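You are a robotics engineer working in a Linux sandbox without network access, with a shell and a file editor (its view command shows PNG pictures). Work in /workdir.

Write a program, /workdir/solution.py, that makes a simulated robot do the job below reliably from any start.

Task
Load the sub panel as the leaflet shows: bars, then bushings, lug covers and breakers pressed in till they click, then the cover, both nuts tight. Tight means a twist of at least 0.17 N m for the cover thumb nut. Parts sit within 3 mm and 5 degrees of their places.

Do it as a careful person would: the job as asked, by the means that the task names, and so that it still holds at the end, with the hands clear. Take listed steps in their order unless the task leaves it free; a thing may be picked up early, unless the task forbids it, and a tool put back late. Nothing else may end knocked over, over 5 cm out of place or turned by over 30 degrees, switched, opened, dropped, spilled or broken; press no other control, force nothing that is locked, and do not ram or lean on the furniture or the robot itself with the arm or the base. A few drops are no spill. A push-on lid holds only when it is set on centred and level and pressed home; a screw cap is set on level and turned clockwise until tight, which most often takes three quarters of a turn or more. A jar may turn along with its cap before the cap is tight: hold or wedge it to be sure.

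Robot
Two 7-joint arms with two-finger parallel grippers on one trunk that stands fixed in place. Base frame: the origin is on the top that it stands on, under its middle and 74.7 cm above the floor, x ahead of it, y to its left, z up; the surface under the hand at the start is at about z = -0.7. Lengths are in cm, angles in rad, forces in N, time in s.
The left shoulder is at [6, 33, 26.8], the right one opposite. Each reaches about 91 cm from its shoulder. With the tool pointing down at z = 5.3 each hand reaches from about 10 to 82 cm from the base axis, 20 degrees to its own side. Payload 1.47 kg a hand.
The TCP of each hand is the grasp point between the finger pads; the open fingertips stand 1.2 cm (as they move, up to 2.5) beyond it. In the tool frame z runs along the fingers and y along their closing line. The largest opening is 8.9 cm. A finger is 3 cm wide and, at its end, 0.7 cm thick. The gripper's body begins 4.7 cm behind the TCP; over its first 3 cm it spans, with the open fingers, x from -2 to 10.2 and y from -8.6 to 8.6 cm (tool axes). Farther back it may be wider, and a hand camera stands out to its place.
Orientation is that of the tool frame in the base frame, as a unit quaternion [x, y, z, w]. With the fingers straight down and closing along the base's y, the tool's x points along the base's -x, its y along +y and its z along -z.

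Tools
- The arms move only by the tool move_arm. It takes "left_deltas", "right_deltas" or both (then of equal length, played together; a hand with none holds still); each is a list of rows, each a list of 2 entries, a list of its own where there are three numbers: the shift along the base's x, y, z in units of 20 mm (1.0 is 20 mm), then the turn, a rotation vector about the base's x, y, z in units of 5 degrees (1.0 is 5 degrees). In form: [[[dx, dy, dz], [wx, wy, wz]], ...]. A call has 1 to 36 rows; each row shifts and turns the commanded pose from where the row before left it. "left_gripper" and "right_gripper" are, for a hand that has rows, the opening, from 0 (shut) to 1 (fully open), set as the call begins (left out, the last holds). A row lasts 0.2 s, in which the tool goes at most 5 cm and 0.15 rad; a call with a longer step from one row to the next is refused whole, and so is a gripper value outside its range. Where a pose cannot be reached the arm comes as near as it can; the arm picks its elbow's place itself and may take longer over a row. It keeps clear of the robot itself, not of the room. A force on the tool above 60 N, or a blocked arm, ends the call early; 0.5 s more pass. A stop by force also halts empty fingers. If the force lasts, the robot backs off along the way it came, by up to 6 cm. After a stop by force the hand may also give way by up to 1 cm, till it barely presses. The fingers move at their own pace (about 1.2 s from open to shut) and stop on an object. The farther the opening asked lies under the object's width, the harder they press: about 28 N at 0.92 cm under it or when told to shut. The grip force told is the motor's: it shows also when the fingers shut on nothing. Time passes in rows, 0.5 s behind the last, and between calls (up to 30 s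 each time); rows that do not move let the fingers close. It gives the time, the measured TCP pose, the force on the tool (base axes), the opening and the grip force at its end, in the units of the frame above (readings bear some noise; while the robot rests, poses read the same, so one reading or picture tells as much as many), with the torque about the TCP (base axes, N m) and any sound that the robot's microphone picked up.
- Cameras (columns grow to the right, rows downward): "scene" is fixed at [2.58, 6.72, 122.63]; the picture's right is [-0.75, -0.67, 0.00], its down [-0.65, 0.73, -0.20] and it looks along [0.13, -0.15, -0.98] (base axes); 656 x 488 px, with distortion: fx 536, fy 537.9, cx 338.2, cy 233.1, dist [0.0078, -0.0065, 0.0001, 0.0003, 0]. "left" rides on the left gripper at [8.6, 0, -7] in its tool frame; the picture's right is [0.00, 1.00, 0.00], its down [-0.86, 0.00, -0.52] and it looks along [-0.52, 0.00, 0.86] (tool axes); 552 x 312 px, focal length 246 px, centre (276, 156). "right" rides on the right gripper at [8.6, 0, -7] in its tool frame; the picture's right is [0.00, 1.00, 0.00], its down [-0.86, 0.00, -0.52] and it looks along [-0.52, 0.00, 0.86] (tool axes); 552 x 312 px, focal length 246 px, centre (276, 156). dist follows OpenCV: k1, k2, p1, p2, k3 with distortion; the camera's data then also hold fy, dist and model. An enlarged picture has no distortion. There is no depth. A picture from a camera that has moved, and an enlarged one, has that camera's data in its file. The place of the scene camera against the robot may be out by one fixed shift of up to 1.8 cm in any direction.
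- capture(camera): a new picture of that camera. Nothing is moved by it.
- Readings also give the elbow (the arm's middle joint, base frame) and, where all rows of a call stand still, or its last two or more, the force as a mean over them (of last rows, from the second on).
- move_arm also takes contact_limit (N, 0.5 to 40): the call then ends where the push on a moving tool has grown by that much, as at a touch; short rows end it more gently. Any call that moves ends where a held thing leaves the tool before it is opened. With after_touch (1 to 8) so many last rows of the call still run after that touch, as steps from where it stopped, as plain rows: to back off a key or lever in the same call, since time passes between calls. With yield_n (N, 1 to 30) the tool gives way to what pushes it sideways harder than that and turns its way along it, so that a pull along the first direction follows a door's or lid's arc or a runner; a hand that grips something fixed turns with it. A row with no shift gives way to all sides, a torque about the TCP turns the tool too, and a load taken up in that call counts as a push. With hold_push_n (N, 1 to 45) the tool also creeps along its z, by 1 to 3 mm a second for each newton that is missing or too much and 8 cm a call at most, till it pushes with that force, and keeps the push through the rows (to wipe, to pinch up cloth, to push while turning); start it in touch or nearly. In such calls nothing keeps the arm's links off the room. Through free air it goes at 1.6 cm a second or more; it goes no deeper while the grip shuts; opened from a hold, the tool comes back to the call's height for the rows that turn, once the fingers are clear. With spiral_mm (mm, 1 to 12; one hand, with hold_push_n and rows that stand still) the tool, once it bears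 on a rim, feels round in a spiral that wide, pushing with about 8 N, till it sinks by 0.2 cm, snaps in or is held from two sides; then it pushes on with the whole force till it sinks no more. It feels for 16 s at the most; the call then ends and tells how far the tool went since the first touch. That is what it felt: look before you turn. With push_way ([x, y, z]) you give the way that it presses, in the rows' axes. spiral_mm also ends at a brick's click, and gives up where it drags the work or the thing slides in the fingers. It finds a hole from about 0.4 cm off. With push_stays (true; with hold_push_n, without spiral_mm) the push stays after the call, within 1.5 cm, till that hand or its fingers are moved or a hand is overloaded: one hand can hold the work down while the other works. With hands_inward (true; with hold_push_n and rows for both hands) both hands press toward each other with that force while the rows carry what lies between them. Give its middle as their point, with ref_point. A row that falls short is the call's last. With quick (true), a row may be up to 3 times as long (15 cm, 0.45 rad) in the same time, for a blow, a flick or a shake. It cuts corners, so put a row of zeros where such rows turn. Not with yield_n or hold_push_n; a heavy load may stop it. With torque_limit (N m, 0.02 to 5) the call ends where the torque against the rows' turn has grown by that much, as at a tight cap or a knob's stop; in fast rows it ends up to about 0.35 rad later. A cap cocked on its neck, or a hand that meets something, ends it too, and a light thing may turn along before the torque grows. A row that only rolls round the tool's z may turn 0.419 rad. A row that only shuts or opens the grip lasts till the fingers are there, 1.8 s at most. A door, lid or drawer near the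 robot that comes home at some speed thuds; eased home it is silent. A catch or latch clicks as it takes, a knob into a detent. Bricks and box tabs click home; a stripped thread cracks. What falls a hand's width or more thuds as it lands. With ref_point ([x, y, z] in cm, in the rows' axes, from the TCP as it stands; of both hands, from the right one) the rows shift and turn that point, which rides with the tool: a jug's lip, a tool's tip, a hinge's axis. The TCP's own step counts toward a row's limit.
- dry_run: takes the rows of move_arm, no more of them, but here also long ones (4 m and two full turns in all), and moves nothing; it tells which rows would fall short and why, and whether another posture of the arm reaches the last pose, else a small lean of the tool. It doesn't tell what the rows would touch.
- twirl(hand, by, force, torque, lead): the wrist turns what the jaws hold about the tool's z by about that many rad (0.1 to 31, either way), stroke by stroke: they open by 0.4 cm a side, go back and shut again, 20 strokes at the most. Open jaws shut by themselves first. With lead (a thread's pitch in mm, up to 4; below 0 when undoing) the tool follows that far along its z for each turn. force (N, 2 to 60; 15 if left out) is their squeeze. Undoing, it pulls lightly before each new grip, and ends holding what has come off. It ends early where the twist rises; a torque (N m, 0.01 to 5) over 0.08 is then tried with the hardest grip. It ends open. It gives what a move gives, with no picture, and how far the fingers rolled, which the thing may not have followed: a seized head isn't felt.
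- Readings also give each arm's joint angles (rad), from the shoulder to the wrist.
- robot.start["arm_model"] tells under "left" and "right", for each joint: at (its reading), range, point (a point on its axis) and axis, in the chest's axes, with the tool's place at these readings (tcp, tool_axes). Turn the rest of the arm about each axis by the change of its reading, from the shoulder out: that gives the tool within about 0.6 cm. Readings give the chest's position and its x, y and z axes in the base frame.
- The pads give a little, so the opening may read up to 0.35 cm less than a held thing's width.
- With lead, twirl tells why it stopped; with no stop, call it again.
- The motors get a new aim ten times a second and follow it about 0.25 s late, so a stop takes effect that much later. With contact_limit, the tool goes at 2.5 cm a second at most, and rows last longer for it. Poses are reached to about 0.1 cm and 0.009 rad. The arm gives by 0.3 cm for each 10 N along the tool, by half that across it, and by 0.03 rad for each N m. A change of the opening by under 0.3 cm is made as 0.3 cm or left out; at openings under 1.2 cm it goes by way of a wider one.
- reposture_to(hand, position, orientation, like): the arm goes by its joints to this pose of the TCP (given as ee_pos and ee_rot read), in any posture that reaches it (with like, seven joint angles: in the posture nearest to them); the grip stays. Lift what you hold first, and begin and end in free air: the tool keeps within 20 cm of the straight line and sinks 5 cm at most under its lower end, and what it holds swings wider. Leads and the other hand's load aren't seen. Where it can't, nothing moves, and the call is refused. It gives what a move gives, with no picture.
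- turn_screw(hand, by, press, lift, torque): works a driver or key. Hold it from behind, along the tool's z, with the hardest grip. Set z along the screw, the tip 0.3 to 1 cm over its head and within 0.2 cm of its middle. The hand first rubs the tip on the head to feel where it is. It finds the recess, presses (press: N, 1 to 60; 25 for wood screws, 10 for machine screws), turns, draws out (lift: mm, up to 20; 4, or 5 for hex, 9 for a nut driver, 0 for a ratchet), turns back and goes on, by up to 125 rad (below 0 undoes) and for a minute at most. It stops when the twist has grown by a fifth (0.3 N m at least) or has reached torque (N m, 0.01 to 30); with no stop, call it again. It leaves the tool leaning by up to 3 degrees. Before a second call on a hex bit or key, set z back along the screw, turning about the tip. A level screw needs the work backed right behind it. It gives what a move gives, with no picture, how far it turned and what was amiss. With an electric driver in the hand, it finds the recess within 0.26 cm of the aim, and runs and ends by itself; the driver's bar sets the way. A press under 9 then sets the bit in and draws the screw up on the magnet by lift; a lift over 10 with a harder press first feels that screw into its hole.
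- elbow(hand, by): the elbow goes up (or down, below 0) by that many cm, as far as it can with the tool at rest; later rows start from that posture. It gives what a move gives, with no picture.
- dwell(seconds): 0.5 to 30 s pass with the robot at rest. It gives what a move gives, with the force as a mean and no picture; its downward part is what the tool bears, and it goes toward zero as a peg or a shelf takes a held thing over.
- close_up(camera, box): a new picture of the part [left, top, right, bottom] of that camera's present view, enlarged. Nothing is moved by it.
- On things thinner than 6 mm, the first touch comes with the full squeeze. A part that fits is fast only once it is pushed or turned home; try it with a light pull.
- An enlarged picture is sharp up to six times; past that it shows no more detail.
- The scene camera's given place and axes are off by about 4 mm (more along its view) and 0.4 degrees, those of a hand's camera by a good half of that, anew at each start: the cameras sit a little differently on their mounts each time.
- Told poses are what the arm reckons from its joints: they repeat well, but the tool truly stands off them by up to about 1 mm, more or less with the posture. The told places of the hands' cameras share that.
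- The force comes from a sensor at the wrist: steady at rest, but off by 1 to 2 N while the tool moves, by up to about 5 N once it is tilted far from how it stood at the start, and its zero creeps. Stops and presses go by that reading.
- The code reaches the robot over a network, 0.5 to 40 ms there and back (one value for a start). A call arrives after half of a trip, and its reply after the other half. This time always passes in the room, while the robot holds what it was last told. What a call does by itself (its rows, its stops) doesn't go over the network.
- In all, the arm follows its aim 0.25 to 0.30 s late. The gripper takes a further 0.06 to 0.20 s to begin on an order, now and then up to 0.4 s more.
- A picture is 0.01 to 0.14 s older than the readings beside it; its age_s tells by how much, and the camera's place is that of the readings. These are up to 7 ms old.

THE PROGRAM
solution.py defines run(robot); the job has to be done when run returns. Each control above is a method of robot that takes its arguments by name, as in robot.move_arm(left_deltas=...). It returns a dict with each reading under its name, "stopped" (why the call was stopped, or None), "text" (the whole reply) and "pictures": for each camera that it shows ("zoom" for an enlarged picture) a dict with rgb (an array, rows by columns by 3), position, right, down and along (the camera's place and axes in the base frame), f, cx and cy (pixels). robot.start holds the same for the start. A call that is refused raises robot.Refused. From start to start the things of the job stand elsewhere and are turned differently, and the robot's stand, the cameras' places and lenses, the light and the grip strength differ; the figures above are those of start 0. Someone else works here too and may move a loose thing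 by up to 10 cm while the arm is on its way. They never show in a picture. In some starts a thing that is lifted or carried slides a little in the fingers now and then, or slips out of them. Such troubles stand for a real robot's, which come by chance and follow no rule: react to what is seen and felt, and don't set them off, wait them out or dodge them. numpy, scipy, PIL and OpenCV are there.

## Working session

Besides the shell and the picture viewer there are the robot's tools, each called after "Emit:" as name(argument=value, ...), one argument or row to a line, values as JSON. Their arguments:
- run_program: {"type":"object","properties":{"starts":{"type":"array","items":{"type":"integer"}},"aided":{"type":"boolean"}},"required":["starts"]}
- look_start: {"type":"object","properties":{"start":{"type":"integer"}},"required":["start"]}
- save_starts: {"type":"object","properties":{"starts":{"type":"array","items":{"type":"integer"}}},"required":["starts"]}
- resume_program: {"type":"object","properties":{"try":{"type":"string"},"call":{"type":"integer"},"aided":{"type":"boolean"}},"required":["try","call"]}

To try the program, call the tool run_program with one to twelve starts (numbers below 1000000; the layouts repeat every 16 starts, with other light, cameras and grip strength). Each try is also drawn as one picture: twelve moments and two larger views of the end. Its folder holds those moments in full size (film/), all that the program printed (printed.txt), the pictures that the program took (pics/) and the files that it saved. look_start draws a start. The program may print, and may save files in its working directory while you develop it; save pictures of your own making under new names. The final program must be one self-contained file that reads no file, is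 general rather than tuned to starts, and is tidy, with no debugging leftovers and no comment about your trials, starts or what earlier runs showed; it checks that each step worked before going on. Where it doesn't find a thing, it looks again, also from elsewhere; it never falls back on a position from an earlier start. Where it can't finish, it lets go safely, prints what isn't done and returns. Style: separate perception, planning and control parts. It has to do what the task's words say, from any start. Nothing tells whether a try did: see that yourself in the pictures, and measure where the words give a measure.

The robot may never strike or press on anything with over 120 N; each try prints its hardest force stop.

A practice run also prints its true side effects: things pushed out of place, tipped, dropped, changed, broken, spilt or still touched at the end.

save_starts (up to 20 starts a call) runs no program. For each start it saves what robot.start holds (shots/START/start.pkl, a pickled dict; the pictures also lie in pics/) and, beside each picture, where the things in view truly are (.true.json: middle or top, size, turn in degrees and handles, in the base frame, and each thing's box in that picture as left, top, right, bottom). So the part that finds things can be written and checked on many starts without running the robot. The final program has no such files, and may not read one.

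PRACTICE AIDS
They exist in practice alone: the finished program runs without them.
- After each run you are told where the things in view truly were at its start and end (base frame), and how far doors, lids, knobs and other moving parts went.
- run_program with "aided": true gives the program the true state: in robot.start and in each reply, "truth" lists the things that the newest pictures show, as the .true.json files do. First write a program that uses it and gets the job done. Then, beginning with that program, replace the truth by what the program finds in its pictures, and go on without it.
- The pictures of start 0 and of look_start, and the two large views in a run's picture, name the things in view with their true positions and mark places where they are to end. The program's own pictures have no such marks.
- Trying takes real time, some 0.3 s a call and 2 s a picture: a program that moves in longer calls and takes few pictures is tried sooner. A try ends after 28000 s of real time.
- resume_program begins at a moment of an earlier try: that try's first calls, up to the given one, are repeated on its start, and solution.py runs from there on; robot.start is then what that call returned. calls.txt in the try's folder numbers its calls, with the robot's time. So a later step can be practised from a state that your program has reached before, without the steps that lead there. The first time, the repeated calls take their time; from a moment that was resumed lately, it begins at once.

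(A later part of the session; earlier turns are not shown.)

```bash
cd /workdir && cat src/e_grasp.py
```

```text
# =============================================================================
# Planning: grips, and moves of parts
# =============================================================================

RISE = 9.0      # a hand comes straight down on a part, and lifts it, by this much
STROKE = 90     # degrees by which a nut is turned with each new grip
UP = np.array([0.0, 0.0, 1.0])
STEEPEST = np.cos(np.radians(61))


@dataclass(frozen=True)
class Berth:
    """How much wider than a part the fingers open, and how far they keep from all else."""

    play: float
    margin: float


WIDE, USUAL, SNUG = Berth(1.0, 0.8), Berth(1.0, 0.3), Berth(0.4, 0.1)


@dataclass(frozen=True, eq=False)
class Grip:
    tool: np.ndarray    # in the part's frame
    width: float
    cost: float

    def opening(self, berth):
        return round(min(OPEN, self.width + berth.play), 1)

    def lowest(self, poses):
        """The height of the gripper's lowest point, with the part at each of the poses."""
        return moved(poses @ self.tool, gripper_corners(self.width))[..., 2].min(-1)


@dataclass
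class Reach:
    """A way for a hand to come down on a part that is, or is to be, at a pose."""

    cost: float
    pose: np.ndarray
    posture: np.ndarray     # with the tool raised
    opening: float


@dataclass
class Move:
    """One hand takes a part and brings it to its seat, or to a better place on the table."""

    part: Part
    hand: object
    grip: Grip
    take: Reach
    leave: Reach
    seats: bool

    @property
    def cost(self):
        way = length((self.take.posture - self.leave.posture) * SWEEP)
        return self.grip.cost + self.take.cost + self.leave.cost + way


def by_cost(options):
    return sorted(options, key=lambda option: option.cost)


@lru_cache(maxsize=None)
def gripper_corners(width):
    points = np.concatenate([gripper_points(width, 3.0), gripper_points(min(OPEN, width + 1), 3.0)])
    return points[ConvexHull(points).vertices]


@lru_cache(maxsize=None)
def seating_grips(kind):
    width = 2 * kind.faces[0].halves[0, 1]
    return [Grip(shift(x, y, z) @ turn("y", 180 + lean) @ turn("z", roll) @ shift(z=-fingertip(width)),
                 width, abs(x) + abs(lean) / 10)
            for x, y, z in kind.holds for lean in kind.leans
            for roll in ((0, 180) if kind.folds in (1, 2) else (0,))]


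def touch(lean, pitch):
    """The shut fingertips set down on the origin; a pitched tool keeps to the side it leans to."""
    corner = shift(-1.35 * np.sign(pitch), -0.6 * np.sign(lean), -fingertip(0))
    return Grip(turn("y", 180 + pitch) @ turn("x", lean) @ corner, 0, (abs(lean) + abs(pitch)) / 8)


PRESSING = [touch(lean, 0) for lean in (0, -8, 8, -15, 15)]
DRAGGING = [touch(lean, pitch) for lean in range(-40, 41, 20) for pitch in (0, -7, 7, -15, 15, -22, 22)]


def face_grips(kind, face, facing):
    """Grips on a face from one direction that give the pads enough to hold."""
    frame, half, is_round = next(face.solids())
    width, spans = 2 * half[1], (0.4 if is_round else half[0], half[2])
    x, z = (a.ravel() for a in np.meshgrid(*[stations(h + 0.1, 0.15) for h in spans]))
    patch = moved(inverse(facing), np.stack([x, 0 * x, z], 1))
    for aside in np.arange(-9, 10) * 0.7:
        under = patch[np.abs(patch[:, 0] - aside) < 1.5]
        for depth in (0.7, 0.85, 1.0, 1.2, 1.45, 1.8, 2.3, 3.0) if len(under) else ():
            tip = under[:, 2].min() + depth
            held = under[under[:, 2] < tip]
            area = 4 * np.prod(spans) * len(held) / len(patch)
            lever = length((moved(frame @ facing, held).mean(0) - kind.middle[:3, 3]) @ frame[:3, [0, 2]])
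            if area > 0.35 + 0.15 * lever and depth < np.ptp(under[:, 2]) + 0.8:
                cost = (3 + 0.8 * lever) / min(area, 5) + 0.1 * abs(aside - held[:, 0].mean())
                yield Grip(frame @ facing @ shift(aside, 0, tip - fingertip(width)), width, cost)


@lru_cache(maxsize=None)
def carrying_grips(kind):
    """For each way of turning the tool against the part, its grips, the firmest first."""
    ways = [by_cost(face_grips(kind, face, turn("y", pitch)))
            for face in kind.faces for pitch in range(0, 360, 15)]
    return [[Grip(grip.tool @ turn("z", roll), grip.width, grip.cost) for grip in grips]
            for grips in ways if grips for roll in (0, 180)]


def points_down(tools, slant=0.6):
    """Whether each tool points down enough, with its closing line level enough."""
    return (tools[..., 2, 2] < -STEEPEST) & (np.abs(tools[..., 2, 1]) < slant)


def spares_part(kind, grip, pose):
    """Whether the fingers come down clear of the part, and shut on nothing but the face to hold."""
    tool, shape = pose @ grip.tool, kind.shape.at(pose)
    descent = np.array([backed_off(tool, height) for height in np.arange(0, 6, 0.5)])
    return (shape.distance(moved(tool, fingers_shape(grip.width + 0.4).skin(0.4)), 1).min() > 0.15
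            and shape.distance(moved(descent, fingers_shape(grip.width + 1.0).skin(0.6)), 1).min() > 0.3)


def backed_off(tools, height):
    """The tool poses raised by a height, in such a way that a part stays between the pads."""
    tools, ways = tools.copy(), UP - tools[..., :3, 1] * tools[..., 2:3, 1]
    tools[..., :3, 3] += height * ways / ways[..., 2:]
    return tools


def cargo_points(opening, load=Shape()):
    """Points all over a hand and what it holds, in the tool's frame."""
    points = gripper_points(round(opening, 1))[::3]
    return np.concatenate([points, load.skin(1.5)]) if len(load.poses) else points


class Planner:
    """Chooses hands, grips and postures; the idle arm is taken to be parked."""

    def __init__(self, hands, scene):
        self.hands, self.scene, self.parked = hands, scene, {}
        self.spurned = []   # poses of the tool at which something went wrong
        for hand in hands:
            poses = np.array([shift(8, 66 * hand.chain.side, 36) @ turn("z", roll) @ turn("y", 180)
                              for roll in range(0, 360, 45)])
            postures, _ = hand.chain.postures_for(poses)
            self.parked[hand] = postures[np.argmin(hand.chain.awkwardness(postures))]

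    def space(self, hand, but=None, in_transit=False):
        """In transit the other arm is where it is, and the table may bear things not yet seen."""
        other = next(h for h in self.hands if h is not hand)
        posture = other.posture if in_transit else self.parked[other]
        return Space(hand.chain, self.scene.room(but, 4.5 * in_transit),
                     other.chain.balls(posture[None])[0], other.chain.radii)

    def viewpoint(self, hand, eye, target):
        """A posture from which the hand's camera looks at the target, or None."""
        space = self.space(hand)
        for _, _, track in space.tracks(looking(eye, target)[:, None], hand.posture):
            if space.clearance(track, cargo_points(OPEN))[0] > 2.5:
                return track[0]
        return None

    def elbow_room(self, part, tools, opening, margin):
        """How far the gripper stays from all but the part, at each of the tool poses."""
        near = (self.scene.obstacles(part) + COLUMNS).near(tools[:, :3, 3].mean(0), 22)
        room = near.distance(moved(tools, cargo_points(opening)), 1.5).min(1)
        for height, spacing in ((0, 0.35 if margin < 0.3 else 0.7), (2.5, 0.8), (5, 0.8)):
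            clear = room > margin
            if clear.any():
                points = moved(backed_off(tools[clear], height), gripper_points(opening, spacing))
                room[clear] = np.minimum(room[clear], near.distance(points, 1.5).min(1))
        return room

    def reaches(self, hand, part, grip, poses, berth):
        """The hand's best way to each of the part's poses that it can reach with the grip."""
        tools, opening = poses @ grip.tool, grip.opening(berth)
        usable = np.flatnonzero(points_down(tools) & (length(tools[:, :3, 3] - hand.chain.shoulder) < 88))
        if len(usable):
            usable = usable[grip.lowest(poses[usable]) > self.scene.ground(part.kind, poses[0]) + 0.25]
        if len(usable):
            room = self.elbow_room(part, tools[usable], opening, berth.margin)
            usable, room = usable[room > berth.margin], room[room > berth.margin]
        if not len(usable):
            return []
        paths = np.stack([backed_off(tools[usable], h) for h in (RISE, RISE / 2, 0)], 1)
        best = {}
        for cost, k, track in self.space(hand, part).tracks(paths):
            if k not in best:
                cost += 2 / (room[k] + 0.15) + 5 * abs(paths[k, -1, 2, 1])
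                cost += 5 * sum(length(gap(tool, paths[k, -1]) * (1, 1, 1, 4, 4, 4)) < 1.5
                                for tool in self.spurned)
                best[k] = Reach(cost, poses[usable[k]], track[0], opening)
        return by_cost(best.values())

    def placings(self, part, seat):
        """For each hand and grip, the best way into the seat that leaves it in the camera's sight."""
        goals = self.scene.panel @ raised(seat.pose, seat.proud) @ part.kind.spins
        case, found = CASE.at(self.scene.panel), []
        for hand, grip in itertools.product(self.hands, seating_grips(part.kind)):
            in_sight = [not case.hides((goal @ grip.tool @ CAMERA)[:3, 3], goal[None, :3, 3] + 0.5 * UP)[0]
                        for goal in goals]
            leaves = self.reaches(hand, part, grip, goals[in_sight], USUAL if seat.thread else SNUG)
            if seat.thread:
                sweep = STROKE / 2 + 10
                leaves = [a for a in leaves if abs(a.posture[6]) < 1.9 and sweep // 5 <= sum(
                    abs(heading(inverse(a.pose) @ b.pose)) < sweep for b in leaves)]
            found += [(hand, grip, leave) for leave in leaves[:1]]
        return found

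    def free_spots(self, part, hands):
        """Open places on the table that the hands all reach, the handiest first."""
        scene = self.scene
        x, y = np.meshgrid(np.arange(12, 66, 2.0), np.arange(-70, 71, 2.0))
        spots = np.stack([x.ravel(), y.ravel(), np.full(x.size, scene.table)], 1)
        near = scene.obstacles(part) + COLUMNS + box(15.25, 8.75, (0, RIM)).at(scene.panel)
        size = length(part.kind.corners[:, :2]).max()
        room, headroom = (near.distance(spots + (0, 0, z), 25) for z in (1, 10))
        stretch = np.max([np.abs(length((spots - h.chain.shoulder)[:, :2]) - 42) for h in hands], 0)
        cost = (0.6 * np.maximum(0, size + 7 - room) + 0.3 * np.maximum(0, 12 - headroom)
                + 0.3 * np.maximum(0, stretch - 12) + 0.02 * length(spots - part.middle)
                + 0.03 * length(spots - scene.panel[:3, 3]))
        cost[(room < size + 1.5) | (stretch > 28) | (scene.top.distance(spots) > -12)] = np.inf
        for _ in range(8):
            if np.isfinite(cost.min()):
                spot = spots[np.argmin(cost)]
                cost[length(spots - spot) < 7] = np.inf
                yield shift(*spot)

    def takings(self, hand, part, pose, lying, berth):
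        """Grips with which the hand can lift the part from a pose, and put it down as it is to lie."""
        poses, ground, found = pose @ part.kind.spins, self.scene.ground(part.kind, pose), []
        for grips in carrying_grips(part.kind):
            usable = poses[points_down(poses @ grips[0].tool) & points_down(lying @ grips[0].tool, 0.1)]
            if len(usable) and self.space(hand, part).tracks((usable @ grips[0].tool)[:, None]):
                grips = [g for g in grips if g.lowest(lying) > 0.3 and g.lowest(usable).max() > ground + 0.25]
                options = ((grip, take) for grip in grips[:3] + grips[3::len(grips) // 7 + 1]
                           for take in self.reaches(hand, part, grip, usable, berth)[:1]
                           if spares_part(part.kind, grip, take.pose))
                found += itertools.islice(options, 1)
        return sorted(found, key=lambda f: f[0].cost + f[1].cost)[:4]

    def stagings(self, hand, part, pose, lying, partners, berth):
        """Moves of the part from a pose to open places that the partners reach too, best first."""
        takings = self.takings(hand, part, pose, lying, berth)
        for spot in self.free_spots(part, {hand, *partners}) if takings else ():
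            goals = np.array([spot @ turn("z", a) @ lying for a in range(0, 360, 30)])
            moves = by_cost(Move(part, hand, grip, take, leave, False) for grip, take in takings
                            for leave in self.reaches(hand, part, grip, goals, WIDE))
            yield from moves[:9:3]

    def first_moves(self, part, pose, placings, stops, berth=USUAL):
        """The first moves on ways from a pose to the seat, with so many stops on the table."""
        kind, seaters = part.kind, {hand for hand, _, _ in placings}
        if not stops:
            return [Move(part, hand, grip, take, leave, True) for hand, grip, leave in placings
                    if pose[2, 2] > 0.8
                    for take in self.reaches(hand, part, grip, pose @ kind.spins, berth)[:1]]
        for attitude in sorted(kind.attitudes, key=lambda a: (-round(a[2, 2]), -a[2, :3] @ pose[2, :3])):
            if attitude[2, 2] < max(pose[2, 2], 2 - stops) - 0.6:
                break
            moves = []
            for hand in self.hands:
                options = self.stagings(hand, part, pose, kind.lying(attitude),
                                        () if hand in seaters or stops > 1 else seaters, berth)
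                useful = (move for move in itertools.islice(options, 24 if stops == 1 else 4)
                          if stops > 2 or self.first_moves(part, move.leave.pose, placings, stops - 1))
                moves += itertools.islice(useful, 1)
            if moves:
                return moves
        return []

    def move(self, parts, seat):
        """The next move toward the seat, for whichever of the parts gets there most easily."""
        placings = self.placings(parts[0], seat)
        if not placings:
            raise Stuck(f"no hand reaches the seat of the {seat.kind.name}")
        for berth, stops in itertools.product((USUAL, SNUG), range(4)):
            moves = [m for part in parts for m in self.first_moves(part, part.pose, placings, stops, berth)]
            if moves:
                return by_cost(moves)[0]
        for part in parts:
            for move in self.drags(part):
                return move
        raise Stuck(f"no hand can get hold of the {seat.kind.name}")

    def touches(self, part, grips):
        """Moves that set a hand's shut fingertips on top of the part, the best first."""
        top = shift(*part.middle[:2], moved(part.pose, part.kind.corners)[:, 2].max())
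        poses = np.array([top @ turn("z", heading(self.scene.panel) + a) for a in range(0, 360, 10)])
        moves = [Move(part, hand, grip, reach, reach, False) for hand in self.hands for grip in grips
                 for reach in self.reaches(hand, part, grip, poses, Berth(0.4, 0.2))]
        return sorted(moves, key=lambda m: m.cost + length(m.take.posture - m.hand.posture))

    def drags(self, part):
        """Moves that draw the part out of a tight place by its top."""
        near = (self.scene.obstacles(part) + COLUMNS).near(part.middle, 20)
        ways = np.array([5 * turn("z", a)[:3, 0] for a in range(0, 360, 15)])
        ways = ways[np.argsort(-near.distance(part.middle + ways + 2 * UP))]
        points = part.shape.skin(0.5)
        for move, way in itertools.product(self.touches(part, DRAGGING)[:6], ways[:12]):
            path = np.array([shift(*way * share) for share in np.linspace(0, 1, 11)])
            room = near.distance(moved(path, points), 1).min(1)
            leaves = (self.reaches(move.hand, part, move.grip, path[::5] @ move.take.pose, SNUG)
                      if room.min() > min(0, room[0]) - 0.05 else [])
            if len(leaves) == 3:
                yield replace(move, leave=replace(move.take, pose=path[-1] @ move.take.pose))
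```

```bash
cd /workdir && cat src/f_control.py
```

```text
# =============================================================================
# Control: the hands and their cameras
# =============================================================================

GIVE = np.array([0.017, 0.017, 0.033])  # how far the arm yields, in cm to the newton
THREAD_PITCH = 0.1
TIGHT = 0.24    # N m, with a margin over the 0.17 that is asked for


class Rig:
    """The link to the robot, with its newest readings."""

    def __init__(self, robot):
        self.robot, self.reading, self.clicks = robot, robot.start, 0
        self.hands = {name: Hand(self, name) for name in ("left", "right")}

    def call(self, tool, **arguments):
        try:
            reply = getattr(self.robot, tool)(**arguments)
        except self.robot.Refused as refusal:
            raise Refusal(f"{tool} was refused: {refusal}") from None
        if "left_ee_pos" in reply:
            self.reading = reply
        self.clicks += any(line.startswith("heard") and ("snap" in line or "click" in line)
                           for line in reply["text"].splitlines())
        if "left the tool" in (reply.get("stopped") or ""):
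            raise Lost("the part slipped out of the fingers")
        return reply

    def other(self, hand):
        return next(h for h in self.hands.values() if h is not hand)


class Hand:
    """One arm with its gripper and camera."""

    def __init__(self, rig, name):
        self.rig, self.name = rig, name
        self.chain = Chain(rig.reading, name)
        self.lens = Lens()

    def read(self, what):
        return np.array(self.rig.reading[f"{self.name}_{what}"], float)

    @property
    def pose(self):
        pose = shift(*self.read("ee_pos"))
        pose[:3, :3] = Rotation.from_quat(self.read("ee_rot")).as_matrix()
        return pose

    @property
    def posture(self):
        return self.read("joint angles")

    @property
    def opening(self):
        return float(self.read("opening"))

    @property
    def height(self):
        return self.read("ee_pos")[2]

    @property
    def force(self):
        return self.read("wrist_force")

    @property
    def holding(self):
        return self.read("grip_force") > 8 and self.opening > 0.4

    def play(self, steps, opening=None, **options):
        """Run rows given as shifts in cm and rotation vectors in rad."""
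        rows = [[(step[:3] / 2).tolist(), (np.degrees(step[3:]) / 5).tolist()] for step in steps]
        options[f"{self.name}_deltas"] = rows
        if opening is not None:
            options[f"{self.name}_gripper"] = float(np.clip(opening / OPEN, 0, 1))
        return self.rig.call("move_arm", **options)

    def advance(self, goal, pace, **options):
        """Go straight to a pose, at most pace cm a row; tell why it stopped short, if it did."""
        step = gap(self.pose, goal)
        count = int(max(length(step[:3]) / pace, length(step[3:]) / 0.14)) + 1
        for first in range(0, count, 36):
            stopped = self.play([step / count] * min(36, count - first), **options)["stopped"]
            if stopped:
                return stopped
        return None

    def glide(self, goal, pace=2.0):
        """Go straight to a pose through free air."""
        stopped = self.advance(goal, pace)
        if stopped:
            raise Trouble(f"the {self.name} arm was stopped: {stopped}")

    def align(self, goal):
        """Go to a pose, and make up for what the arm stays off it."""
        for _ in range(3):
            if length(gap(self.pose, goal)[:2]) > 0.03 or abs(gap(self.pose, goal)[2]) > 0.1:
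                self.advance(goal, 0.3, contact_limit=8.0)

    def feel(self, goal, limit=6.0, pace=0.15):
        """Go slowly toward a pose till something is in the way; tell how far short it ended."""
        self.advance(goal, pace, contact_limit=limit)
        return self.height - goal[2, 3]

    def bear(self, push, idle):
        """One step toward pushing straight down with a force, and giving way sideways.

        Idle is the force reading in free air. Tells the load that the tool then bears.
        """
        steps = np.zeros((3, 6))
        steps[0, :3] = (self.force - idle - (0, 0, push)) * GIVE
        self.play(steps)
        return self.force - idle

    def sink(self, goal, idle):
        """Bear down lightly while the tool gets nearer to a pose; tell how far short it stays."""
        heights = [np.inf, np.inf, self.height]
        while heights[-3] - heights[-1] > 0.04 and heights[-1] > goal[2, 3]:
            self.bear(4.0, idle)
            heights.append(self.height)
        return heights[-1] - goal[2, 3]

    def spiral(self):
        self.play(np.zeros((6, 6)), hold_push_n=8, spiral_mm=3, push_way=[0, 0, -1])

    def find_way_in(self, goal, lead):
        """Lower the tool lightly toward a pose, and feel round about it till the part goes in.

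        Gives the force reading of the free tool.
        """
        for along in (0, -0.12, 0.12):
            aim = shift(*goal[:2, 0] * along) @ goal
            self.align(raised(aim, lead + 0.3))
            idle = self.force
            self.feel(raised(aim, -0.2), 3.0, 0.06)
            if self.sink(goal, idle) > lead / 2:
                self.spiral()
            if self.sink(goal, idle) < lead / 2:
                return idle
            self.relax(idle)
            self.glide(raised(self.pose, 0.5))
        raise Trouble("the part does not go into its seat")

    def press(self, lowest, idle):
        """Push down harder and harder while the tool is above a height; tell whether something clicked."""
        clicks, load = self.rig.clicks, 0.0
        for _ in range(20):
            if self.rig.clicks == clicks and load < 49 and self.height > lowest:
                load = self.bear(min(load + 8, 53), idle)[2]
        return self.rig.clicks > clicks

    def screw_down(self, goal, thread, width):
        """Turn a nut down its stud, stroke by stroke; tell whether it got tight at its place."""
        tool = raised(goal, thread) @ turn("z", -STROKE / 2)
        stroke = np.array([0, 0, -THREAD_PITCH, 0, 0, -2 * np.pi]) * STROKE / 360
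        for _ in range(45):
            self.set_opening(width + 1.0)
            self.glide(tool)
            self.set_opening(width - 1.2)
            if self.play([stroke / 6] * 6, torque_limit=TIGHT / 2)["stopped"] and self.tighten():
                return tool[2, 3] < goal[2, 3] + thread / 2
            if tool[2, 3] > goal[2, 3]:
                tool = raised(tool, stroke[2])
        return False

    def tighten(self):
        """Twist the gripped nut; tell whether it twice stood up to the full torque."""
        tries = (self.rig.call("twirl", hand=self.name, by=0.6, lead=10 * THREAD_PITCH, torque=TIGHT)
                 for _ in range(2))
        return all("rose to the torque" in (reply["stopped"] or "") for reply in tries)

    def relax(self, idle):
        for _ in range(5):
            if length(self.force - idle) > 2.5:
                self.bear(0, idle)

    def set_opening(self, opening):
        return self.play([np.zeros(6)], opening)

    def swing(self, end, start=None):
        """Go by the joints to a posture, in stretches short enough to foresee."""
        start = self.posture if start is None else start
        pose = self.chain.tool(end[None])[0]
        stretch = np.abs((end - start) * SWEEP).max()
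        if stretch < 1.0:
            try:
                stopped = self.rig.call(
                    "reposture_to", hand=self.name, position=pose[:3, 3].tolist(), like=end.tolist(),
                    orientation=Rotation.from_matrix(pose[:3, :3]).as_quat().tolist())["stopped"]
                if stopped:
                    raise Trouble(f"the {self.name} arm was stopped: {stopped}")
                return
            except Refusal:
                if stretch < 0.15:
                    return self.glide(pose)
        self.swing((start + end) / 2, start)
        self.swing(end, (start + end) / 2)

    def picture(self, window=None):
        """A picture of the whole view, or of a window (left, top, right, bottom) of it."""
        if window is None:
            shot = self.rig.call("capture", camera=self.name)["pictures"][self.name]
        else:
            reply = self.rig.call("close_up", camera=self.name, box=[float(w) for w in window])
            shot = reply["pictures"]["zoom"]
        return View(shot, self.lens, self.pose, self.opening)

    def tiles(self):
        """Four enlarged pictures that make up the whole view."""
        return [self.picture((x, y, x + 276, y + 156)) for y in (0, 156) for x in (0, 276)]

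    def focus(self, shape, margin):
        """An enlarged picture of a shape, with a margin in cm round it."""
        local = moved(inverse(self.pose @ CAMERA), shape.skin(1.0))
        pixels = (276, 156) + 246 * local[:, :2] / np.maximum(local[:, 2:], 2)
        border = 246 * margin / max(2, local[:, 2].mean())
        low, high = (np.clip(p, 0, (552, 312)) for p in (pixels.min(0) - border, pixels.max(0) + border))
        size = np.array([552, 312]) * max(1 / 6, *((high - low) / (552, 312)))
        corner = np.clip((low + high - size) / 2, 0, (552, 312) - size)
        return self.picture((*corner, *(corner + size)))
```

```bash
cd /workdir && cat src/g_skills.py src/h_job.py
```

```text
# =============================================================================
# Control: skills
# =============================================================================

class Skills:
    """Carries out what the planner chose, and checks it by sight and touch.

    Throughout, held is the pose of the gripped part in the tool's frame.
    """

    def __init__(self, rig, planner, scene):
        self.rig, self.planner, self.scene = rig, planner, scene

    def travel(self, hand, posture, part=None, held=None):
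        """Bring an arm to a posture by a clear way."""
        load = Shape() if held is None else part.kind.shape.at(held)
        space = self.planner.space(hand, part, in_transit=True)
        for stop in space.route(hand.posture, posture, cargo_points(hand.opening, load)):
            hand.swing(stop)

    def park(self, hand):
        if np.abs(hand.posture - self.planner.parked[hand]).max() > 0.1:
            self.travel(hand, self.planner.parked[hand])

    def go(self, hand, posture):
        """Bring an empty hand to a posture, with the other arm out of its way."""
        self.park(self.rig.other(hand))
        self.travel(hand, posture)

    def look_around(self, hand, stations):
        """Views from each (eye, target) station that the hand's camera can be brought to."""
        views = []
        for eye, target in stations:
            posture = self.planner.viewpoint(hand, eye, target)
            if posture is not None:
                self.go(hand, posture)
                if hand.opening < OPEN - 0.1:
                    hand.set_opening(OPEN)
                views += hand.tiles()
        return views

    def approach(self, move):
        """Bring the fingers down round the part by sight, and shut them; give its pose as gripped."""
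        hand, part, pose, kind = move.hand, move.part, move.take.pose, move.part.kind
        blockers = self.scene.things(part).near(part.middle, 20)
        views = [hand.focus(kind.shape.at(pose), 2.0)]
        seen_kind, seen = recognise(kind, pose, views[0], blockers)
        self.scene.correct(part, seen_kind, seen)
        if part.kind is not kind or length(gap(pose, seen) * (1, 1, 1, 5, 5, 5)) > 1.2:
            raise Trouble(f"the {kind.name} lies otherwise than was thought")
        for height in (RISE / 2, 0):
            tool = seen @ move.grip.tool
            hand.glide(backed_off(tool, height + RISE / 2))
            if hand.feel(backed_off(tool, height), pace=0.4) > 0.3:
                self.planner.spurned.append(tool)
                raise Lost(f"the fingers met something on their way to the {kind.name}")
            views.append(hand.focus(kind.shape.at(seen), 1.0))
            seen = pinpoint(kind, seen, views, blockers)
        hand.align(seen @ move.grip.tool)
        hand.set_opening(move.grip.width - 1.2)
        return pinpoint(kind, seen, [hand.focus(kind.shape.at(seen), 1.0)], blockers)

    def pick(self, move):
        """Grip and lift the part; give how it is held."""
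        hand, grip, name = move.hand, move.grip, move.part.kind.name
        hand.set_opening(move.take.opening)
        self.go(hand, move.take.posture)
        try:
            pose = self.approach(move)
            held = inverse(hand.pose) @ pose
            if (abs(hand.opening - grip.width + 0.1) > 0.35
                    or hand.feel(backed_off(hand.pose, 2.0), 12.0, 0.3) < -1.0):
                self.planner.spurned.append(hand.pose)
                raise Lost(f"the {name} could not be lifted")
        except Trouble:
            self.let_go(hand, move.take)
            raise
        self.withdraw(hand, move.take)
        return twist(gap(SAME, held @ grip.tool) * (1, 0, 1, 0, 1, 0)) @ inverse(grip.tool)

    def withdraw(self, hand, reach):
        """Back the hand off to the height from which it came down."""
        height = hand.chain.tool(reach.posture[None])[0, 2, 3] - hand.height
        if height > 0.5:
            hand.glide(backed_off(hand.pose, height))

    def let_go(self, hand, reach):
        hand.set_opening(max(reach.opening, hand.opening + 0.4 * hand.holding))
        self.withdraw(hand, reach)

    def set_down(self, move, held, reach):
        """Lower the part till it stands on the table, and let go of it."""
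        hand, part, tool = move.hand, move.part, reach.pose @ inverse(held)
        self.travel(hand, reach.posture, part, held)
        hand.glide(backed_off(tool, RISE))
        short = hand.feel(backed_off(tool, 1.5), 5.0, 0.4) + 1.5
        if short < 1.8:
            short = hand.feel(backed_off(tool, -0.5), 4.0) - 0.5
        if short > 1.2 and reach is not move.take:
            self.scene.strays += box(2, 2, (0, 2.5)).at(shift(*tool[:2, 3], self.scene.table))
            raise Trouble(f"the {part.kind.name} met something above the table")
        part.pose = reach.pose
        self.let_go(hand, reach)

    def measure(self, hand, part, held, goal):
        """How the part is held and where its seat is, seen from one posture."""
        scene, shape, pose = self.scene, part.kind.shape, hand.pose @ held
        view = hand.focus(shape.at(pose), 1.0)
        pose, support = find_in_hand(part.kind, pose, view, scene.things(part).near(pose[:3, 3], 20))
        if not hand.holding:
            raise Lost(f"the {part.kind.name} is no longer in the fingers")
        if support < 0.3:
            raise Trouble(f"the {part.kind.name} does not show in the fingers as it should")
        view = hand.focus(shape.at(goal), 5.0)
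        panel, support = fit(scene.loaded_panel(), scene.panel, [view], (0.2, 0.2, 0.2, 0, 0, 0),
                             shape.at(pose).grown(0.15), 0.3, 0.25)
        if support > 0.3:
            goal = panel @ inverse(scene.panel) @ goal
        return inverse(hand.pose) @ pose, goal

    def present(self, move, held, seat):
        """Bring the part just over its seat, and measure there."""
        hand, part, seen = move.hand, move.part, held
        place = raised(move.leave.pose, -seat.proud)
        beside = shift(*self.scene.panel[:3, 0] * seat.aside) @ place
        self.travel(hand, move.leave.posture, part, held)
        hand.glide(raised(beside, RISE) @ inverse(held))
        for height in (2.3, 1.0) if part.kind is COVER else (1.0,):
            if hand.feel(raised(beside, seat.lead + height) @ inverse(seen), 6.0, 0.4) > 0.5:
                raise Trouble(f"the {part.kind.name} met something above its seat")
            seen, goal = self.measure(hand, part, seen, place)
        slip = np.abs(gap(held @ move.grip.tool, seen @ move.grip.tool))
        if slip[0] > 0.5 or slip[4] > 0.12:
            raise Trouble(f"the {part.kind.name} has moved in the fingers")
        return seen, goal

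    def insert(self, move, held, seat):
        """Set the held part into its seat, press or screw it home, and let go of it."""
        hand, part, clicks = move.hand, move.part, self.rig.clicks
        seen, goal = self.present(move, held, seat)
        tool = goal @ inverse(seen)
        idle = hand.find_way_in(raised(tool, seat.thread), seat.lead - seat.thread)
        home = (not seat.clicks or self.rig.clicks > clicks
                or hand.press((goal @ move.grip.tool)[2, 3] - 0.3, idle))
        hand.relax(idle)
        if not home and not seat.proud:
            raise Trouble(f"the {part.kind.name} does not click in")
        part.pose = goal
        if seat.thread:
            home = hand.screw_down(goal @ move.grip.tool, seat.thread, move.grip.width)
        self.let_go(hand, move.leave)
        if not home and seat.proud:
            hand, home = self.press_home(part)
        self.inspect(hand, part)
        if not home:
            raise Trouble(f"the {part.kind.name} is not home")
        part.seated = True

    def touch(self, move):
        """Set the shut fingertips lightly on the part; give the force reading of the free tool."""
        hand, tool = move.hand, move.take.pose @ move.grip.tool
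        hand.set_opening(0)
        self.go(hand, move.take.posture)
        hand.glide(backed_off(tool, RISE - 1))
        clear = 1.0 - move.grip.lowest(SAME)
        hand.feel(backed_off(tool, clear), pace=0.4)
        idle = hand.force
        if hand.feel(backed_off(tool, -0.4), 4.0) > clear + 0.2:
            self.withdraw(hand, move.take)
            raise Lost(f"the fingertips met something above the {move.part.kind.name}")
        return idle

    def press_home(self, part):
        """Press on a part in its seat; give the hand that did, and whether the part clicked."""
        clicks, moves = self.rig.clicks, self.planner.touches(part, PRESSING)
        if not moves:
            raise Trouble(f"no hand can press on the {part.kind.name}")
        hand, idle = moves[0].hand, self.touch(moves[0])
        home = self.rig.clicks > clicks or hand.press(hand.height - 0.8, idle)
        hand.relax(idle)
        self.withdraw(hand, moves[0].take)
        return hand, home

    def drag(self, move):
        step = gap(move.take.pose, move.leave.pose)
        self.touch(move)
        move.hand.play([step / 20] * 20, hold_push_n=4, push_way=[0, 0, -1])
        move.part.pose = nudged(move.part.pose, step)
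        self.withdraw(move.hand, move.leave)

    def inspect(self, hand, part):
        """Make sure by sight that the part has stayed in its seat."""
        view = hand.focus(part.shape, 1.5)
        if not shows_at(part.kind, part.pose, view, self.scene.things(part).near(part.middle, 20)):
            raise Lost(f"the {part.kind.name} does not show in its seat")

    def perform(self, move, seat):
        """Make one move; if it fails with the part still in the fingers, put the part back."""
        if move.grip in DRAGGING:
            return self.drag(move)
        held = self.pick(move)
        try:
            if move.seats:
                self.insert(move, held, seat)
            else:
                self.set_down(move, held, move.leave)
        except Trouble:
            if move.hand.holding:
                self.planner.spurned.append(move.leave.pose @ move.grip.tool)
            self.withdraw(move.hand, move.leave)
            if move.hand.holding:
                self.set_down(move, held, move.take)
            raise


# =============================================================================
# The job
# =============================================================================

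# Places over its own half of the table from which each hand overlooks it.
LOOKOUTS = ((16, 62), (48, 60), (52, 30), (20, 16))
WORK_AREA = box((-8, 72), 85, 500)
TRIES = 14


class Job:
    def __init__(self, robot):
        self.rig = Rig(robot)
        self.hands = list(self.rig.hands.values())
        self.scene = Scene()
        self.planner = Planner(self.hands, self.scene)
        self.skills = Skills(self.rig, self.planner, self.scene)

    def overlook(self, height=47):
        """Views of the whole table."""
        views = []
        for hand in self.hands[::-1]:
            side = hand.chain.side
            views += self.skills.look_around(
                hand, [((x, y * side, height), (0.7 * x + 9.6, 0.9 * y * side, 0))
                       for x, y in (*LOOKOUTS, (34 - 14 * side, 0))])
            hand.lens.learn_colours(views)
        return views

    def locate_panel(self):
        """Find the panel and true the cameras on it; give all the views taken."""
        scene = self.scene
        for height in (47, 42, 51):
            try:
                views = self.overlook(height)
                panel = find_panel(TableMap(views, scene.table, box((-8, 60), 60, 500), 0.5))
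                eyes = moved(panel, np.array([(-18, 0, 0), (0, 10, 0), (18, 0, 0), (0, -10, 0)]))
                stations = [self.skills.look_around(hand, [(eye + (height - 9) * UP, panel[:3, 3] + 4 * UP)])
                            for hand in self.hands for eye in eyes]
                scene.panel = calibrate(panel, [station for station in stations if station])
                scene.table = scene.panel[2, 3]
                return sum(stations, views)
            except Trouble as trouble:
                print(f"Looking again: {trouble}.")
        raise Stuck("the panel was not found")

    def survey(self):
        """Find all that is on the table; till then, keep high above it."""
        scene = self.scene
        scene.strays = box((-10, 90), 120, (-5, 11)) + box((49, 90), 120, (0, 28))
        views = self.locate_panel()
        chart = TableMap(views, scene.table, box((-12, 90), 110, 500), 0.5)
        scene.top = chart.table_top()
        scene.fixtures, scene.strays = find_leaflet(chart, scene.footprints()), Shape()
        scene.review(views, WORK_AREA)
        self.search_strays()

    def search(self, place):
        """Look from several sides at what lies round a place."""
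        target, views = np.append(place[:2], self.scene.table), []
        stations = [(target + (x, y, 32), target + (y / 3, x / 3, 0)) for x, y in ((-12, 0), (0, 12), (12, 0), (0, -12))]
        for hand in sorted(self.hands, key=lambda h: abs(length((target - h.chain.shoulder)[:2]) - 35)):
            if len(views) < 12:
                views += self.skills.look_around(hand, stations)
        if views:
            self.scene.review(views, cylinder(*place[:2], 46, (-500, 500)))

    def search_strays(self):
        for patch in self.scene.strays.poses[:8]:
            if self.scene.missing():
                self.search(patch[:3, 3])

    def find(self, kind):
        """The loose parts of a kind. If none is known, look at unknown things, then all over."""
        for height in (None, 42, 51):
            if not self.scene.loose(kind):
                if height:
                    self.scene.review(self.overlook(height), WORK_AREA)
                self.search_strays()
        if not self.scene.loose(kind):
            raise Stuck(f"the {kind.name} was not found")
        return self.scene.loose(kind)

    def next_move(self, seat):
        """Plan a move toward the seat; if there seems to be none, look again first."""
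        parts = self.find(seat.kind)
        try:
            return self.planner.move(parts, seat)
        except Stuck:
            self.search(parts[0].middle)
            parts, self.scene.strays = self.find(seat.kind), Shape()
            return self.planner.move(parts, seat)

    def install(self, seat):
        """Bring a part to its seat, by way of other places on the table where it has to."""
        for _ in range(TRIES):
            move = self.next_move(seat)
            try:
                self.skills.perform(move, seat)
            except Lost as trouble:
                print(f"Looking again: {trouble}.")
                self.scene.parts.remove(move.part)
                self.search(move.hand.pose[:3, 3])
            except Trouble as trouble:
                print(f"Trying again: {trouble}.")
            if move.part.seated:
                return
        raise Stuck(f"the {seat.kind.name} could not be seated")

    def stand_back(self):
        """Leave both hands empty and clear of the work."""
        for hand in self.hands:
            try:
                if hand.holding:
                    hand.feel(raised(hand.pose, self.scene.table - hand.height), 4.0, 0.3)
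                    hand.set_opening(hand.opening + 0.6)
                    hand.glide(backed_off(hand.pose, RISE))
                self.skills.park(hand)
            except Trouble as trouble:
                print(f"The {hand.name} arm stays where it is: {trouble}.")


def run(robot):
    job, to_do = Job(robot), list(SEATS)
    try:
        job.survey()
        while to_do:
            job.install(to_do[0])
            to_do.pop(0)
        print("The panel is loaded and both nuts are tight.")
    except Trouble as trouble:
        print(f"Stopped, because {trouble}. Not fitted: {', '.join(s.kind.name for s in to_do)}.")
    job.stand_back()
```

```bash
cd /workdir && cat src/c2_table.py src/c9_scene.py
```

```text
# =============================================================================
# Perception: what lies where on the table
# =============================================================================

class TableMap:
    """Level slices through the room, carved out wherever a view sees bare table behind."""

    def __init__(self, views, table, area, cell):
        self.views, self.table, self.area, self.cell = views, table, area, cell
        self.low = area.poses[0, :2, 3] - area.halves[0, :2]
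        self.size = tuple(np.ceil(2 * area.halves[0, :2] / cell).astype(int))
        self.slices = {}

    def places(self, height):
        """The middles of all cells at a height over the table: (rows, columns, 3)."""
        x, y = np.meshgrid(*[self.low[k] + self.cell * np.arange(self.size[k]) for k in (0, 1)])
        return np.dstack([x, y, np.full_like(x, self.table + height)])

    def slice(self, height):
        """1 where something may be at that height over the table, 0 where nothing is."""
        height = round(height, 1)
        if height not in self.slices:
            filled = np.ones(self.size[::-1], np.float32)
            for view in self.views:
                lens = np.diag([view.focal, view.focal, 1.0])
                lens[:2, 2] = view.centre
                grid = np.diag([self.cell, self.cell, 0.0])
                grid[:, 2] = np.append(self.low, self.table + height) - view.eye
                mapping = lens @ view.camera[:3, :3].T @ grid
                seen = cv2.warpPerspective(view.clutter, mapping, self.size, borderValue=1,
                                           flags=cv2.INTER_LINEAR | cv2.WARP_INVERSE_MAP)
                depth = (mapping[2, 0] * np.arange(self.size[0]) + mapping[2, 2]
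                         + mapping[2, 1] * np.arange(self.size[1])[:, None])
                np.minimum(filled, seen, out=filled, where=depth > 0)
            self.slices[height] = filled
        return self.slices[height]

    def matches(self, shape, height, known=Shape(), count=1):
        """Scores and poses at which the shape's cut at a height suits the map, the best first.

        Cells that the known things take up speak neither for nor against it.
        """
        filled = self.slice(height).copy()
        filled[known.distance(self.places(height), 1) < 0.2] = 0.4
        section = shape.cut(height - 0.1)
        radius = length(shape.skin(1.0)[:, :2]).max()
        cells = int(radius / self.cell) + 6
        x, y = np.meshgrid(*[self.cell * np.arange(-cells, cells + 1)] * 2)
        points = np.dstack([x, y, np.full_like(x, height)])
        best, yaws, first = np.full_like(filled, -1), np.zeros_like(filled), None
        for yaw in np.linspace(0, 360, 4 * int(0.7 * radius / self.cell + 1), endpoint=False):
            away = section.at(turn("z", yaw)).distance(points) / self.cell
            inside, ring = away < -0.5, (away > 1) & (away < 4)
            if first is None:
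                first = inside
            elif (first != inside).sum() < 3:
                break
            kernel = np.float32(inside / inside.sum() - ring / ring.sum())
            scores = cv2.filter2D(filled, -1, kernel, borderType=cv2.BORDER_REPLICATE)
            yaws[scores > best] = yaw
            best = np.maximum(best, scores)
        found = []
        for _ in range(count):
            _, score, _, cell = cv2.minMaxLoc(best)
            place = self.low + self.cell * np.array(cell)
            found.append((score, shift(*place, self.table) @ turn("z", yaws[cell[::-1]])))
            cv2.circle(best, cell, int(0.6 * radius / self.cell) + 2, -1, -1)
        return found

    def boxes(self, mask, heights):
        """An upright box round each patch of a mask, the largest first."""
        contours, _ = cv2.findContours(np.uint8(mask), cv2.RETR_EXTERNAL, cv2.CHAIN_APPROX_SIMPLE)
        found = []
        for contour in sorted(contours, key=cv2.contourArea, reverse=True):
            middle, size, yaw = cv2.minAreaRect(contour)
            place = shift(*self.low + self.cell * np.array(middle), self.table) @ turn("z", yaw)
            found.append(box(*(np.array(size) + 1) * self.cell / 2, heights).at(place))
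        return union(found)

    def table_top(self):
        """A tall box over the table's top."""
        return self.boxes(ndimage.binary_opening(self.slice(0) < 0.3, iterations=3), 500)[0]

    def unexplained(self, known, top):
        """Low boxes round whatever is neither bare table nor a known thing."""
        places = self.places(0.8)
        unknown = ((self.slice(0.8) > 0.5) & (known.distance(places, 2) > 0.6)
                   & (top.distance(places) < -3) & (self.area.distance(places) < -3))
        return self.boxes(ndimage.binary_opening(unknown), (0, 2.5))


def showing(views, point, count, beyond=10):
    """The views that show a point most sharply, or miss it by few pixels."""
    return sorted((v for v in views if v.frames(v.project(point), -beyond)
                   and (point - v.eye) @ v.camera[:3, 2] > 0), key=lambda v: -v.scale(point))[:count]


def find_panel(chart):
    """The panel's pose: first from its rim, then which way round from its insides."""
    _, pose = chart.matches(box(15.25, 8.75, (0, RIM)), RIM)[0]
    views = showing(chart.views, pose[:3, 3], 12, 40)
    found = []
    for way in (0, 180):
        guess = search(PANEL, pose @ turn("z", way), views, (1.2, 1.2, 1.2, 0, 0, 0.06),
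                       blur=0.6, spacing=1.5)
        found.append(fit(PANEL, guess, views, (1, 1, 1, 0, 0, 0.1), reach=0.6, spacing=1.0))
    pose, support = max(found, key=lambda f: f[1])
    if support < 0.25:
        raise Trouble("the panel does not show")
    return pose


def find_leaflet(chart, known):
    """The room that the leaflet takes up, from the line that it stands on."""
    score, pose = chart.matches(box((0, 10), 21.0, (0, 1)), 0.5, known)[0]
    found = [fit(LEAFLET_FACE, pose @ way, chart.views, (2, 2, 0, 0, 0, 0.1), reach=1.5, spacing=1.0)
             for way in (SAME, shift(x=10) @ turn("z", 180))]
    pose, support = max(found, key=lambda f: f[1])
    return LEAFLET.at(pose) if support > 0.25 else Shape()


def find_cover(chart, known):
    """The cover lies on a wooden rest, and may slope."""
    plate = box(15.3, 8.8, (0, 2))
    found = []
    for _, pose in chart.matches(plate, 1.6, known, 2):
        views = showing(chart.views, pose[:3, 3], 10, 250)
        pose = search(COVER.shape, raised(pose, 1.3), views, (1.5, 1.5, 1, 0.1, 0.1, 0.06),
                      blur=0.6, spacing=1.0)
        found.append(fit(COVER.shape, pose, views, (1, 1, 1, 0.1, 0.1, 0.1), reach=0.8, spacing=0.6))
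    pose, support = max(found, key=lambda f: f[1])
    return pose if support > 0.35 else None


def paint_match(kind, pose, views, blockers):
    """From 0 to 1, how well the part's colours show where they should."""
    matches = []
    for k, paint in enumerate(kind.paints):
        solid, rest = kind.shape[k].at(pose), kind.shape[np.arange(len(kind.shape.poses)) != k]
        inset = min(0.2, 0.9 * solid.halves.min())
        points = solid.grown(-inset).skin(max(0.3, solid.halves.max() / 4))
        if k == 0:
            points = points[points[:, 2] > points[:, 2].max() - 0.2] + (0, 0, inset)
        shown = [(v, points[v.sees(points, blockers + rest.at(pose))]) for v in views]
        scores = [v.likeness(seen, paint) for v, seen in shown if len(seen)]
        matches.append(np.concatenate(scores).mean() if scores else 0.3)
    return float(np.mean(matches))


def leeway_of(kind, pose):
    """How far a fit may move a lying part; only one that lies flat is sure to stay level."""
    if kind is COVER or np.abs(pose[2, :3]).max() < 0.9995:
        return np.array([1, 1, 0.5, 0.1, 0.1, 0.3])
    return np.array([1, 1, 0.1, 0, 0, 0.3])


def judge(kind, pose, views, blockers, trust=0.0):
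    """Fit a lying part near a pose, and tell which of its lookalike poses it is in.

    Trust speaks for the given one. Gives the pose, and from 0 to 1 how well its edges
    and its colours show.
    """
    leeway = leeway_of(kind, pose)
    pose, _ = fit(kind.shape, pose, views, leeway, blockers, 0.6)
    fits = [fit(kind.shape, twin, views, leeway, blockers, 0.25) for twin in kind.lookalikes(pose)]
    evidence = [edge_evidence(kind.shape, p[None], views, blockers, 0.03, 0.2) for p, _ in fits]
    colours = [paint_match(kind, p, views, blockers) for p, _ in fits]
    doubt = 4 / max(v.scale(pose[:3, 3]) for v in views)
    best = np.argmax([(e - 0.08).sum() / max(e.size for e in evidence) + c + doubt * kind.is_usual(p)
                      + trust * (e is evidence[0]) for e, c, (p, _) in zip(evidence, colours, fits)])
    return *fits[best], colours[best]


def sightings(chart, kinds, known):
    """Likely poses for parts of these kinds, which are all of one size: (score, kind, pose)."""
    found = []
    for attitude in kinds[0].rests:
        lying = kinds[0].lying(attitude)
        body = kinds[0].shape[0].at(lying)
        height = body.skin(0.5)[:, 2].max()
        if body.rounds[0] and abs(attitude[2, 2]) < 0.5:
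            height *= 0.7
        for outline, spot in chart.matches(kinds[0].shape.at(lying), height, known, len(kinds) + 3):
            if outline < 0.35:
                break
            pose = spot @ lying
            views, blockers = showing(chart.views, pose[:3, 3], 7), known.near(pose[:3, 3], 12)
            for kind in dict.fromkeys(kinds):
                if max(paint_match(kind, p, views[:4], blockers) for p in kind.lookalikes(pose)[:2]) > 0.2:
                    fitted, edges, colours = judge(kind, pose, views, blockers)
                    if edges > 0.3 and colours > 0.3:
                        found.append((outline + edges + colours + 0.3 * kind.is_usual(fitted),
                                      kind, fitted))
    return sorted(found, key=lambda f: -f[0])


def find_parts(chart, kinds, known):
    """Poses on the table for as many of the listed kinds as show: a list of (kind, pose)."""
    placed = []
    for size in sorted({kind.size for kind in kinds}, reverse=True):
        wanted = [kind for kind in kinds if kind.size == size]
        for score, kind, pose in sightings(chart, wanted, known):
            body = kind.shape[0].at(pose).grown(-0.4).skin(1.0)
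            if kind in wanted and score > 1.9 and known.distance(body).min() > -0.1:
                wanted.remove(kind)
                placed.append((kind, pose))
                known = known + kind.shape.at(pose)
    return placed


def recognise(kind, pose, view, blockers):
    """The kind and pose of the part that should lie close to a pose."""
    guess = search(kind.shape, pose, [view], (1.5, 1.5, 0, 0, 0, 2 / length(kind.corners).max()),
                   blockers, 0.2, 0.3)
    trust = 0.1 if pose[2, 2] > 0.9 else 1
    stayed, strayed = (judge(kind, p, [view], blockers, trust) for p in (pose, guess))
    seen, edges, _ = strayed if sum(strayed[1:]) > sum(stayed[1:]) + 0.1 else stayed
    colours = {rival: paint_match(rival, seen, [view], blockers) - 0.2 * (rival is not kind)
               for rival in KINDS if rival.size == kind.size}
    if edges < 0.4 or max(colours.values()) < 0.2:
        raise Lost(f"the {kind.name} is not where it was")
    return max(colours, key=colours.get), kind.nearest_spin(seen, pose)


def pinpoint(kind, pose, views, blockers):
    """The exact pose of a lying part; it takes more than one view to tell its height."""
    leeway = np.append((1, 1, len(views) > 1), leeway_of(kind, pose)[3:] / 3)
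    return kind.nearest_spin(fit(kind.shape, pose, views, leeway, blockers, 0.25, 0.2)[0], pose)


def shows_at(kind, pose, view, blockers):
    """Whether the view shows a part at that pose."""
    seen, support = fit(kind.shape, pose, [view], (0.1, 0.1, 0.02, 0, 0, 0), blockers, 0.25, 0.2)
    return support > 0.3 and length(gap(pose, seen)) < 0.25


def find_in_hand(kind, pose, view, blockers):
    """The pose of a held part, which may have slid and turned between the pads, and its support.

    One view tells little of depth and pitch, so the fits are kept close to their guesses.
    """
    slew = 0.03 * (kind.folds in (1, 2))
    droop = 0.3 if kind is COVER else slew
    pivot = view.tool @ shift(z=1.2)
    shape = kind.shape.at(inverse(pivot) @ pose)
    guesses = [search(shape, pivot, [view], (x, y, z, droop, pitch, slew), blockers, 0.08, 0.2, view.tool)
               for x, y, z, pitch in ((0, 0, 0, 0), (0.1, 0.1, 1.0, 0), (0.8, 0.1, 1.0, 0.3))]
    fits = [fit(shape, guess, [view], (0.008, 0.008, 0.008, slew, 0.003 * (kind is COVER), slew), blockers,
                0.15, 0.15, view.tool) for guess in guesses]
    seen, support = fits[np.argmax(np.subtract([support for _, support in fits], (0, 0.12, 0.2)))]
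    return seen @ inverse(pivot) @ pose, support


# =============================================================================
# Perception: what is known of the work
# =============================================================================

@dataclass(eq=False)
class Part:
    kind: Kind
    pose: np.ndarray
    seated: bool = False

    @property
    def shape(self):
        return self.kind.shape.at(self.pose)

    @property
    def middle(self):
        return (self.pose @ self.kind.middle)[:3, 3]


@dataclass
class Scene:
    """The table with all that is known to be on it."""

    table: float = -0.6
    top: Shape = None
    panel: np.ndarray = None
    fixtures: Shape = field(default_factory=Shape)
    strays: Shape = field(default_factory=Shape)
    parts: list = field(default_factory=list)

    def things(self, but=None):
        """All that stands on the table and is known for what it is, except one part."""
        shapes = [MAST, PLATES, self.fixtures] + [p.shape for p in self.parts if p is not but]
        if self.panel is not None:
            shapes.append((CASE + INSIDE + BATTENS).at(self.panel))
        return union(shapes)

    def footprints(self):
        """What is known to hide the table."""
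        return self.things() + COLUMNS + box(15.25, 8.75, (0, RIM)).at(self.panel)

    def obstacles(self, but=None):
        return self.things(but) + self.strays

    def room(self, but=None, headroom=0.0):
        """The obstacles together with the table top and the wall behind it."""
        return (self.obstacles(but) + box(200, 200, (-50, self.table + headroom))
                + box((75, 200), 200, (0, 200)))

    def ground(self, kind, pose):
        """The table's height by a part; one that lies on it shows that best."""
        lowest = moved(pose, kind.corners)[:, 2].min()
        return lowest if lowest < self.table + 0.3 else self.table

    def loaded_panel(self):
        """The panel with its seated parts, in its own frame."""
        return PANEL + union(p.shape for p in self.parts if p.seated).at(inverse(self.panel))

    def missing(self):
        kinds = [seat.kind for seat in SEATS]
        for part in self.parts:
            kinds.remove(part.kind)
        return kinds

    def loose(self, kind):
        return [p for p in self.parts if p.kind is kind and not p.seated]

    def correct(self, part, kind, pose):
        """Note where a part lies. If it was mistaken for another, so was that one for it."""
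        part.pose = pose
        if kind in self.missing():
            part.kind = kind
        elif self.loose(kind):
            self.loose(kind)[0].kind, part.kind = part.kind, kind

    def is_there(self, part, views):
        """Whether the views still show a part where it was, or do not show that place."""
        views = showing(views, part.middle, 7, 250 if part.kind is COVER else 10)
        blockers = self.things(part).near(part.middle, 12)
        return not views or min(judge(part.kind, part.pose, views, blockers, 1)[1:]) > 0.3

    def review(self, views, area):
        """Bring what is known of an area of the table up to date."""
        self.parts[:] = [p for p in self.parts if p.seated or area.distance(p.middle) > -3
                         or self.is_there(p, views)]
        if COVER in self.missing():
            self.note_cover(TableMap(views, self.table, area.grown(20), 0.5))
        chart = TableMap(views, self.table, area, 0.25)
        wanted = [kind for kind in self.missing() if kind is not COVER]
        self.parts += [Part(*found) for found in find_parts(chart, wanted, self.footprints())]
        self.strays = (chart.unexplained(self.footprints(), self.top)
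                       + self.strays[area.distance(self.strays.poses[:, :3, 3]) > -3])

    def note_cover(self, chart):
        cover = find_cover(chart, self.footprints())
        if cover is not None:
            self.parts.append(Part(COVER, cover))
            self.fixtures += box(14, 7.5, (-3, -0.1)).at(cover)
```

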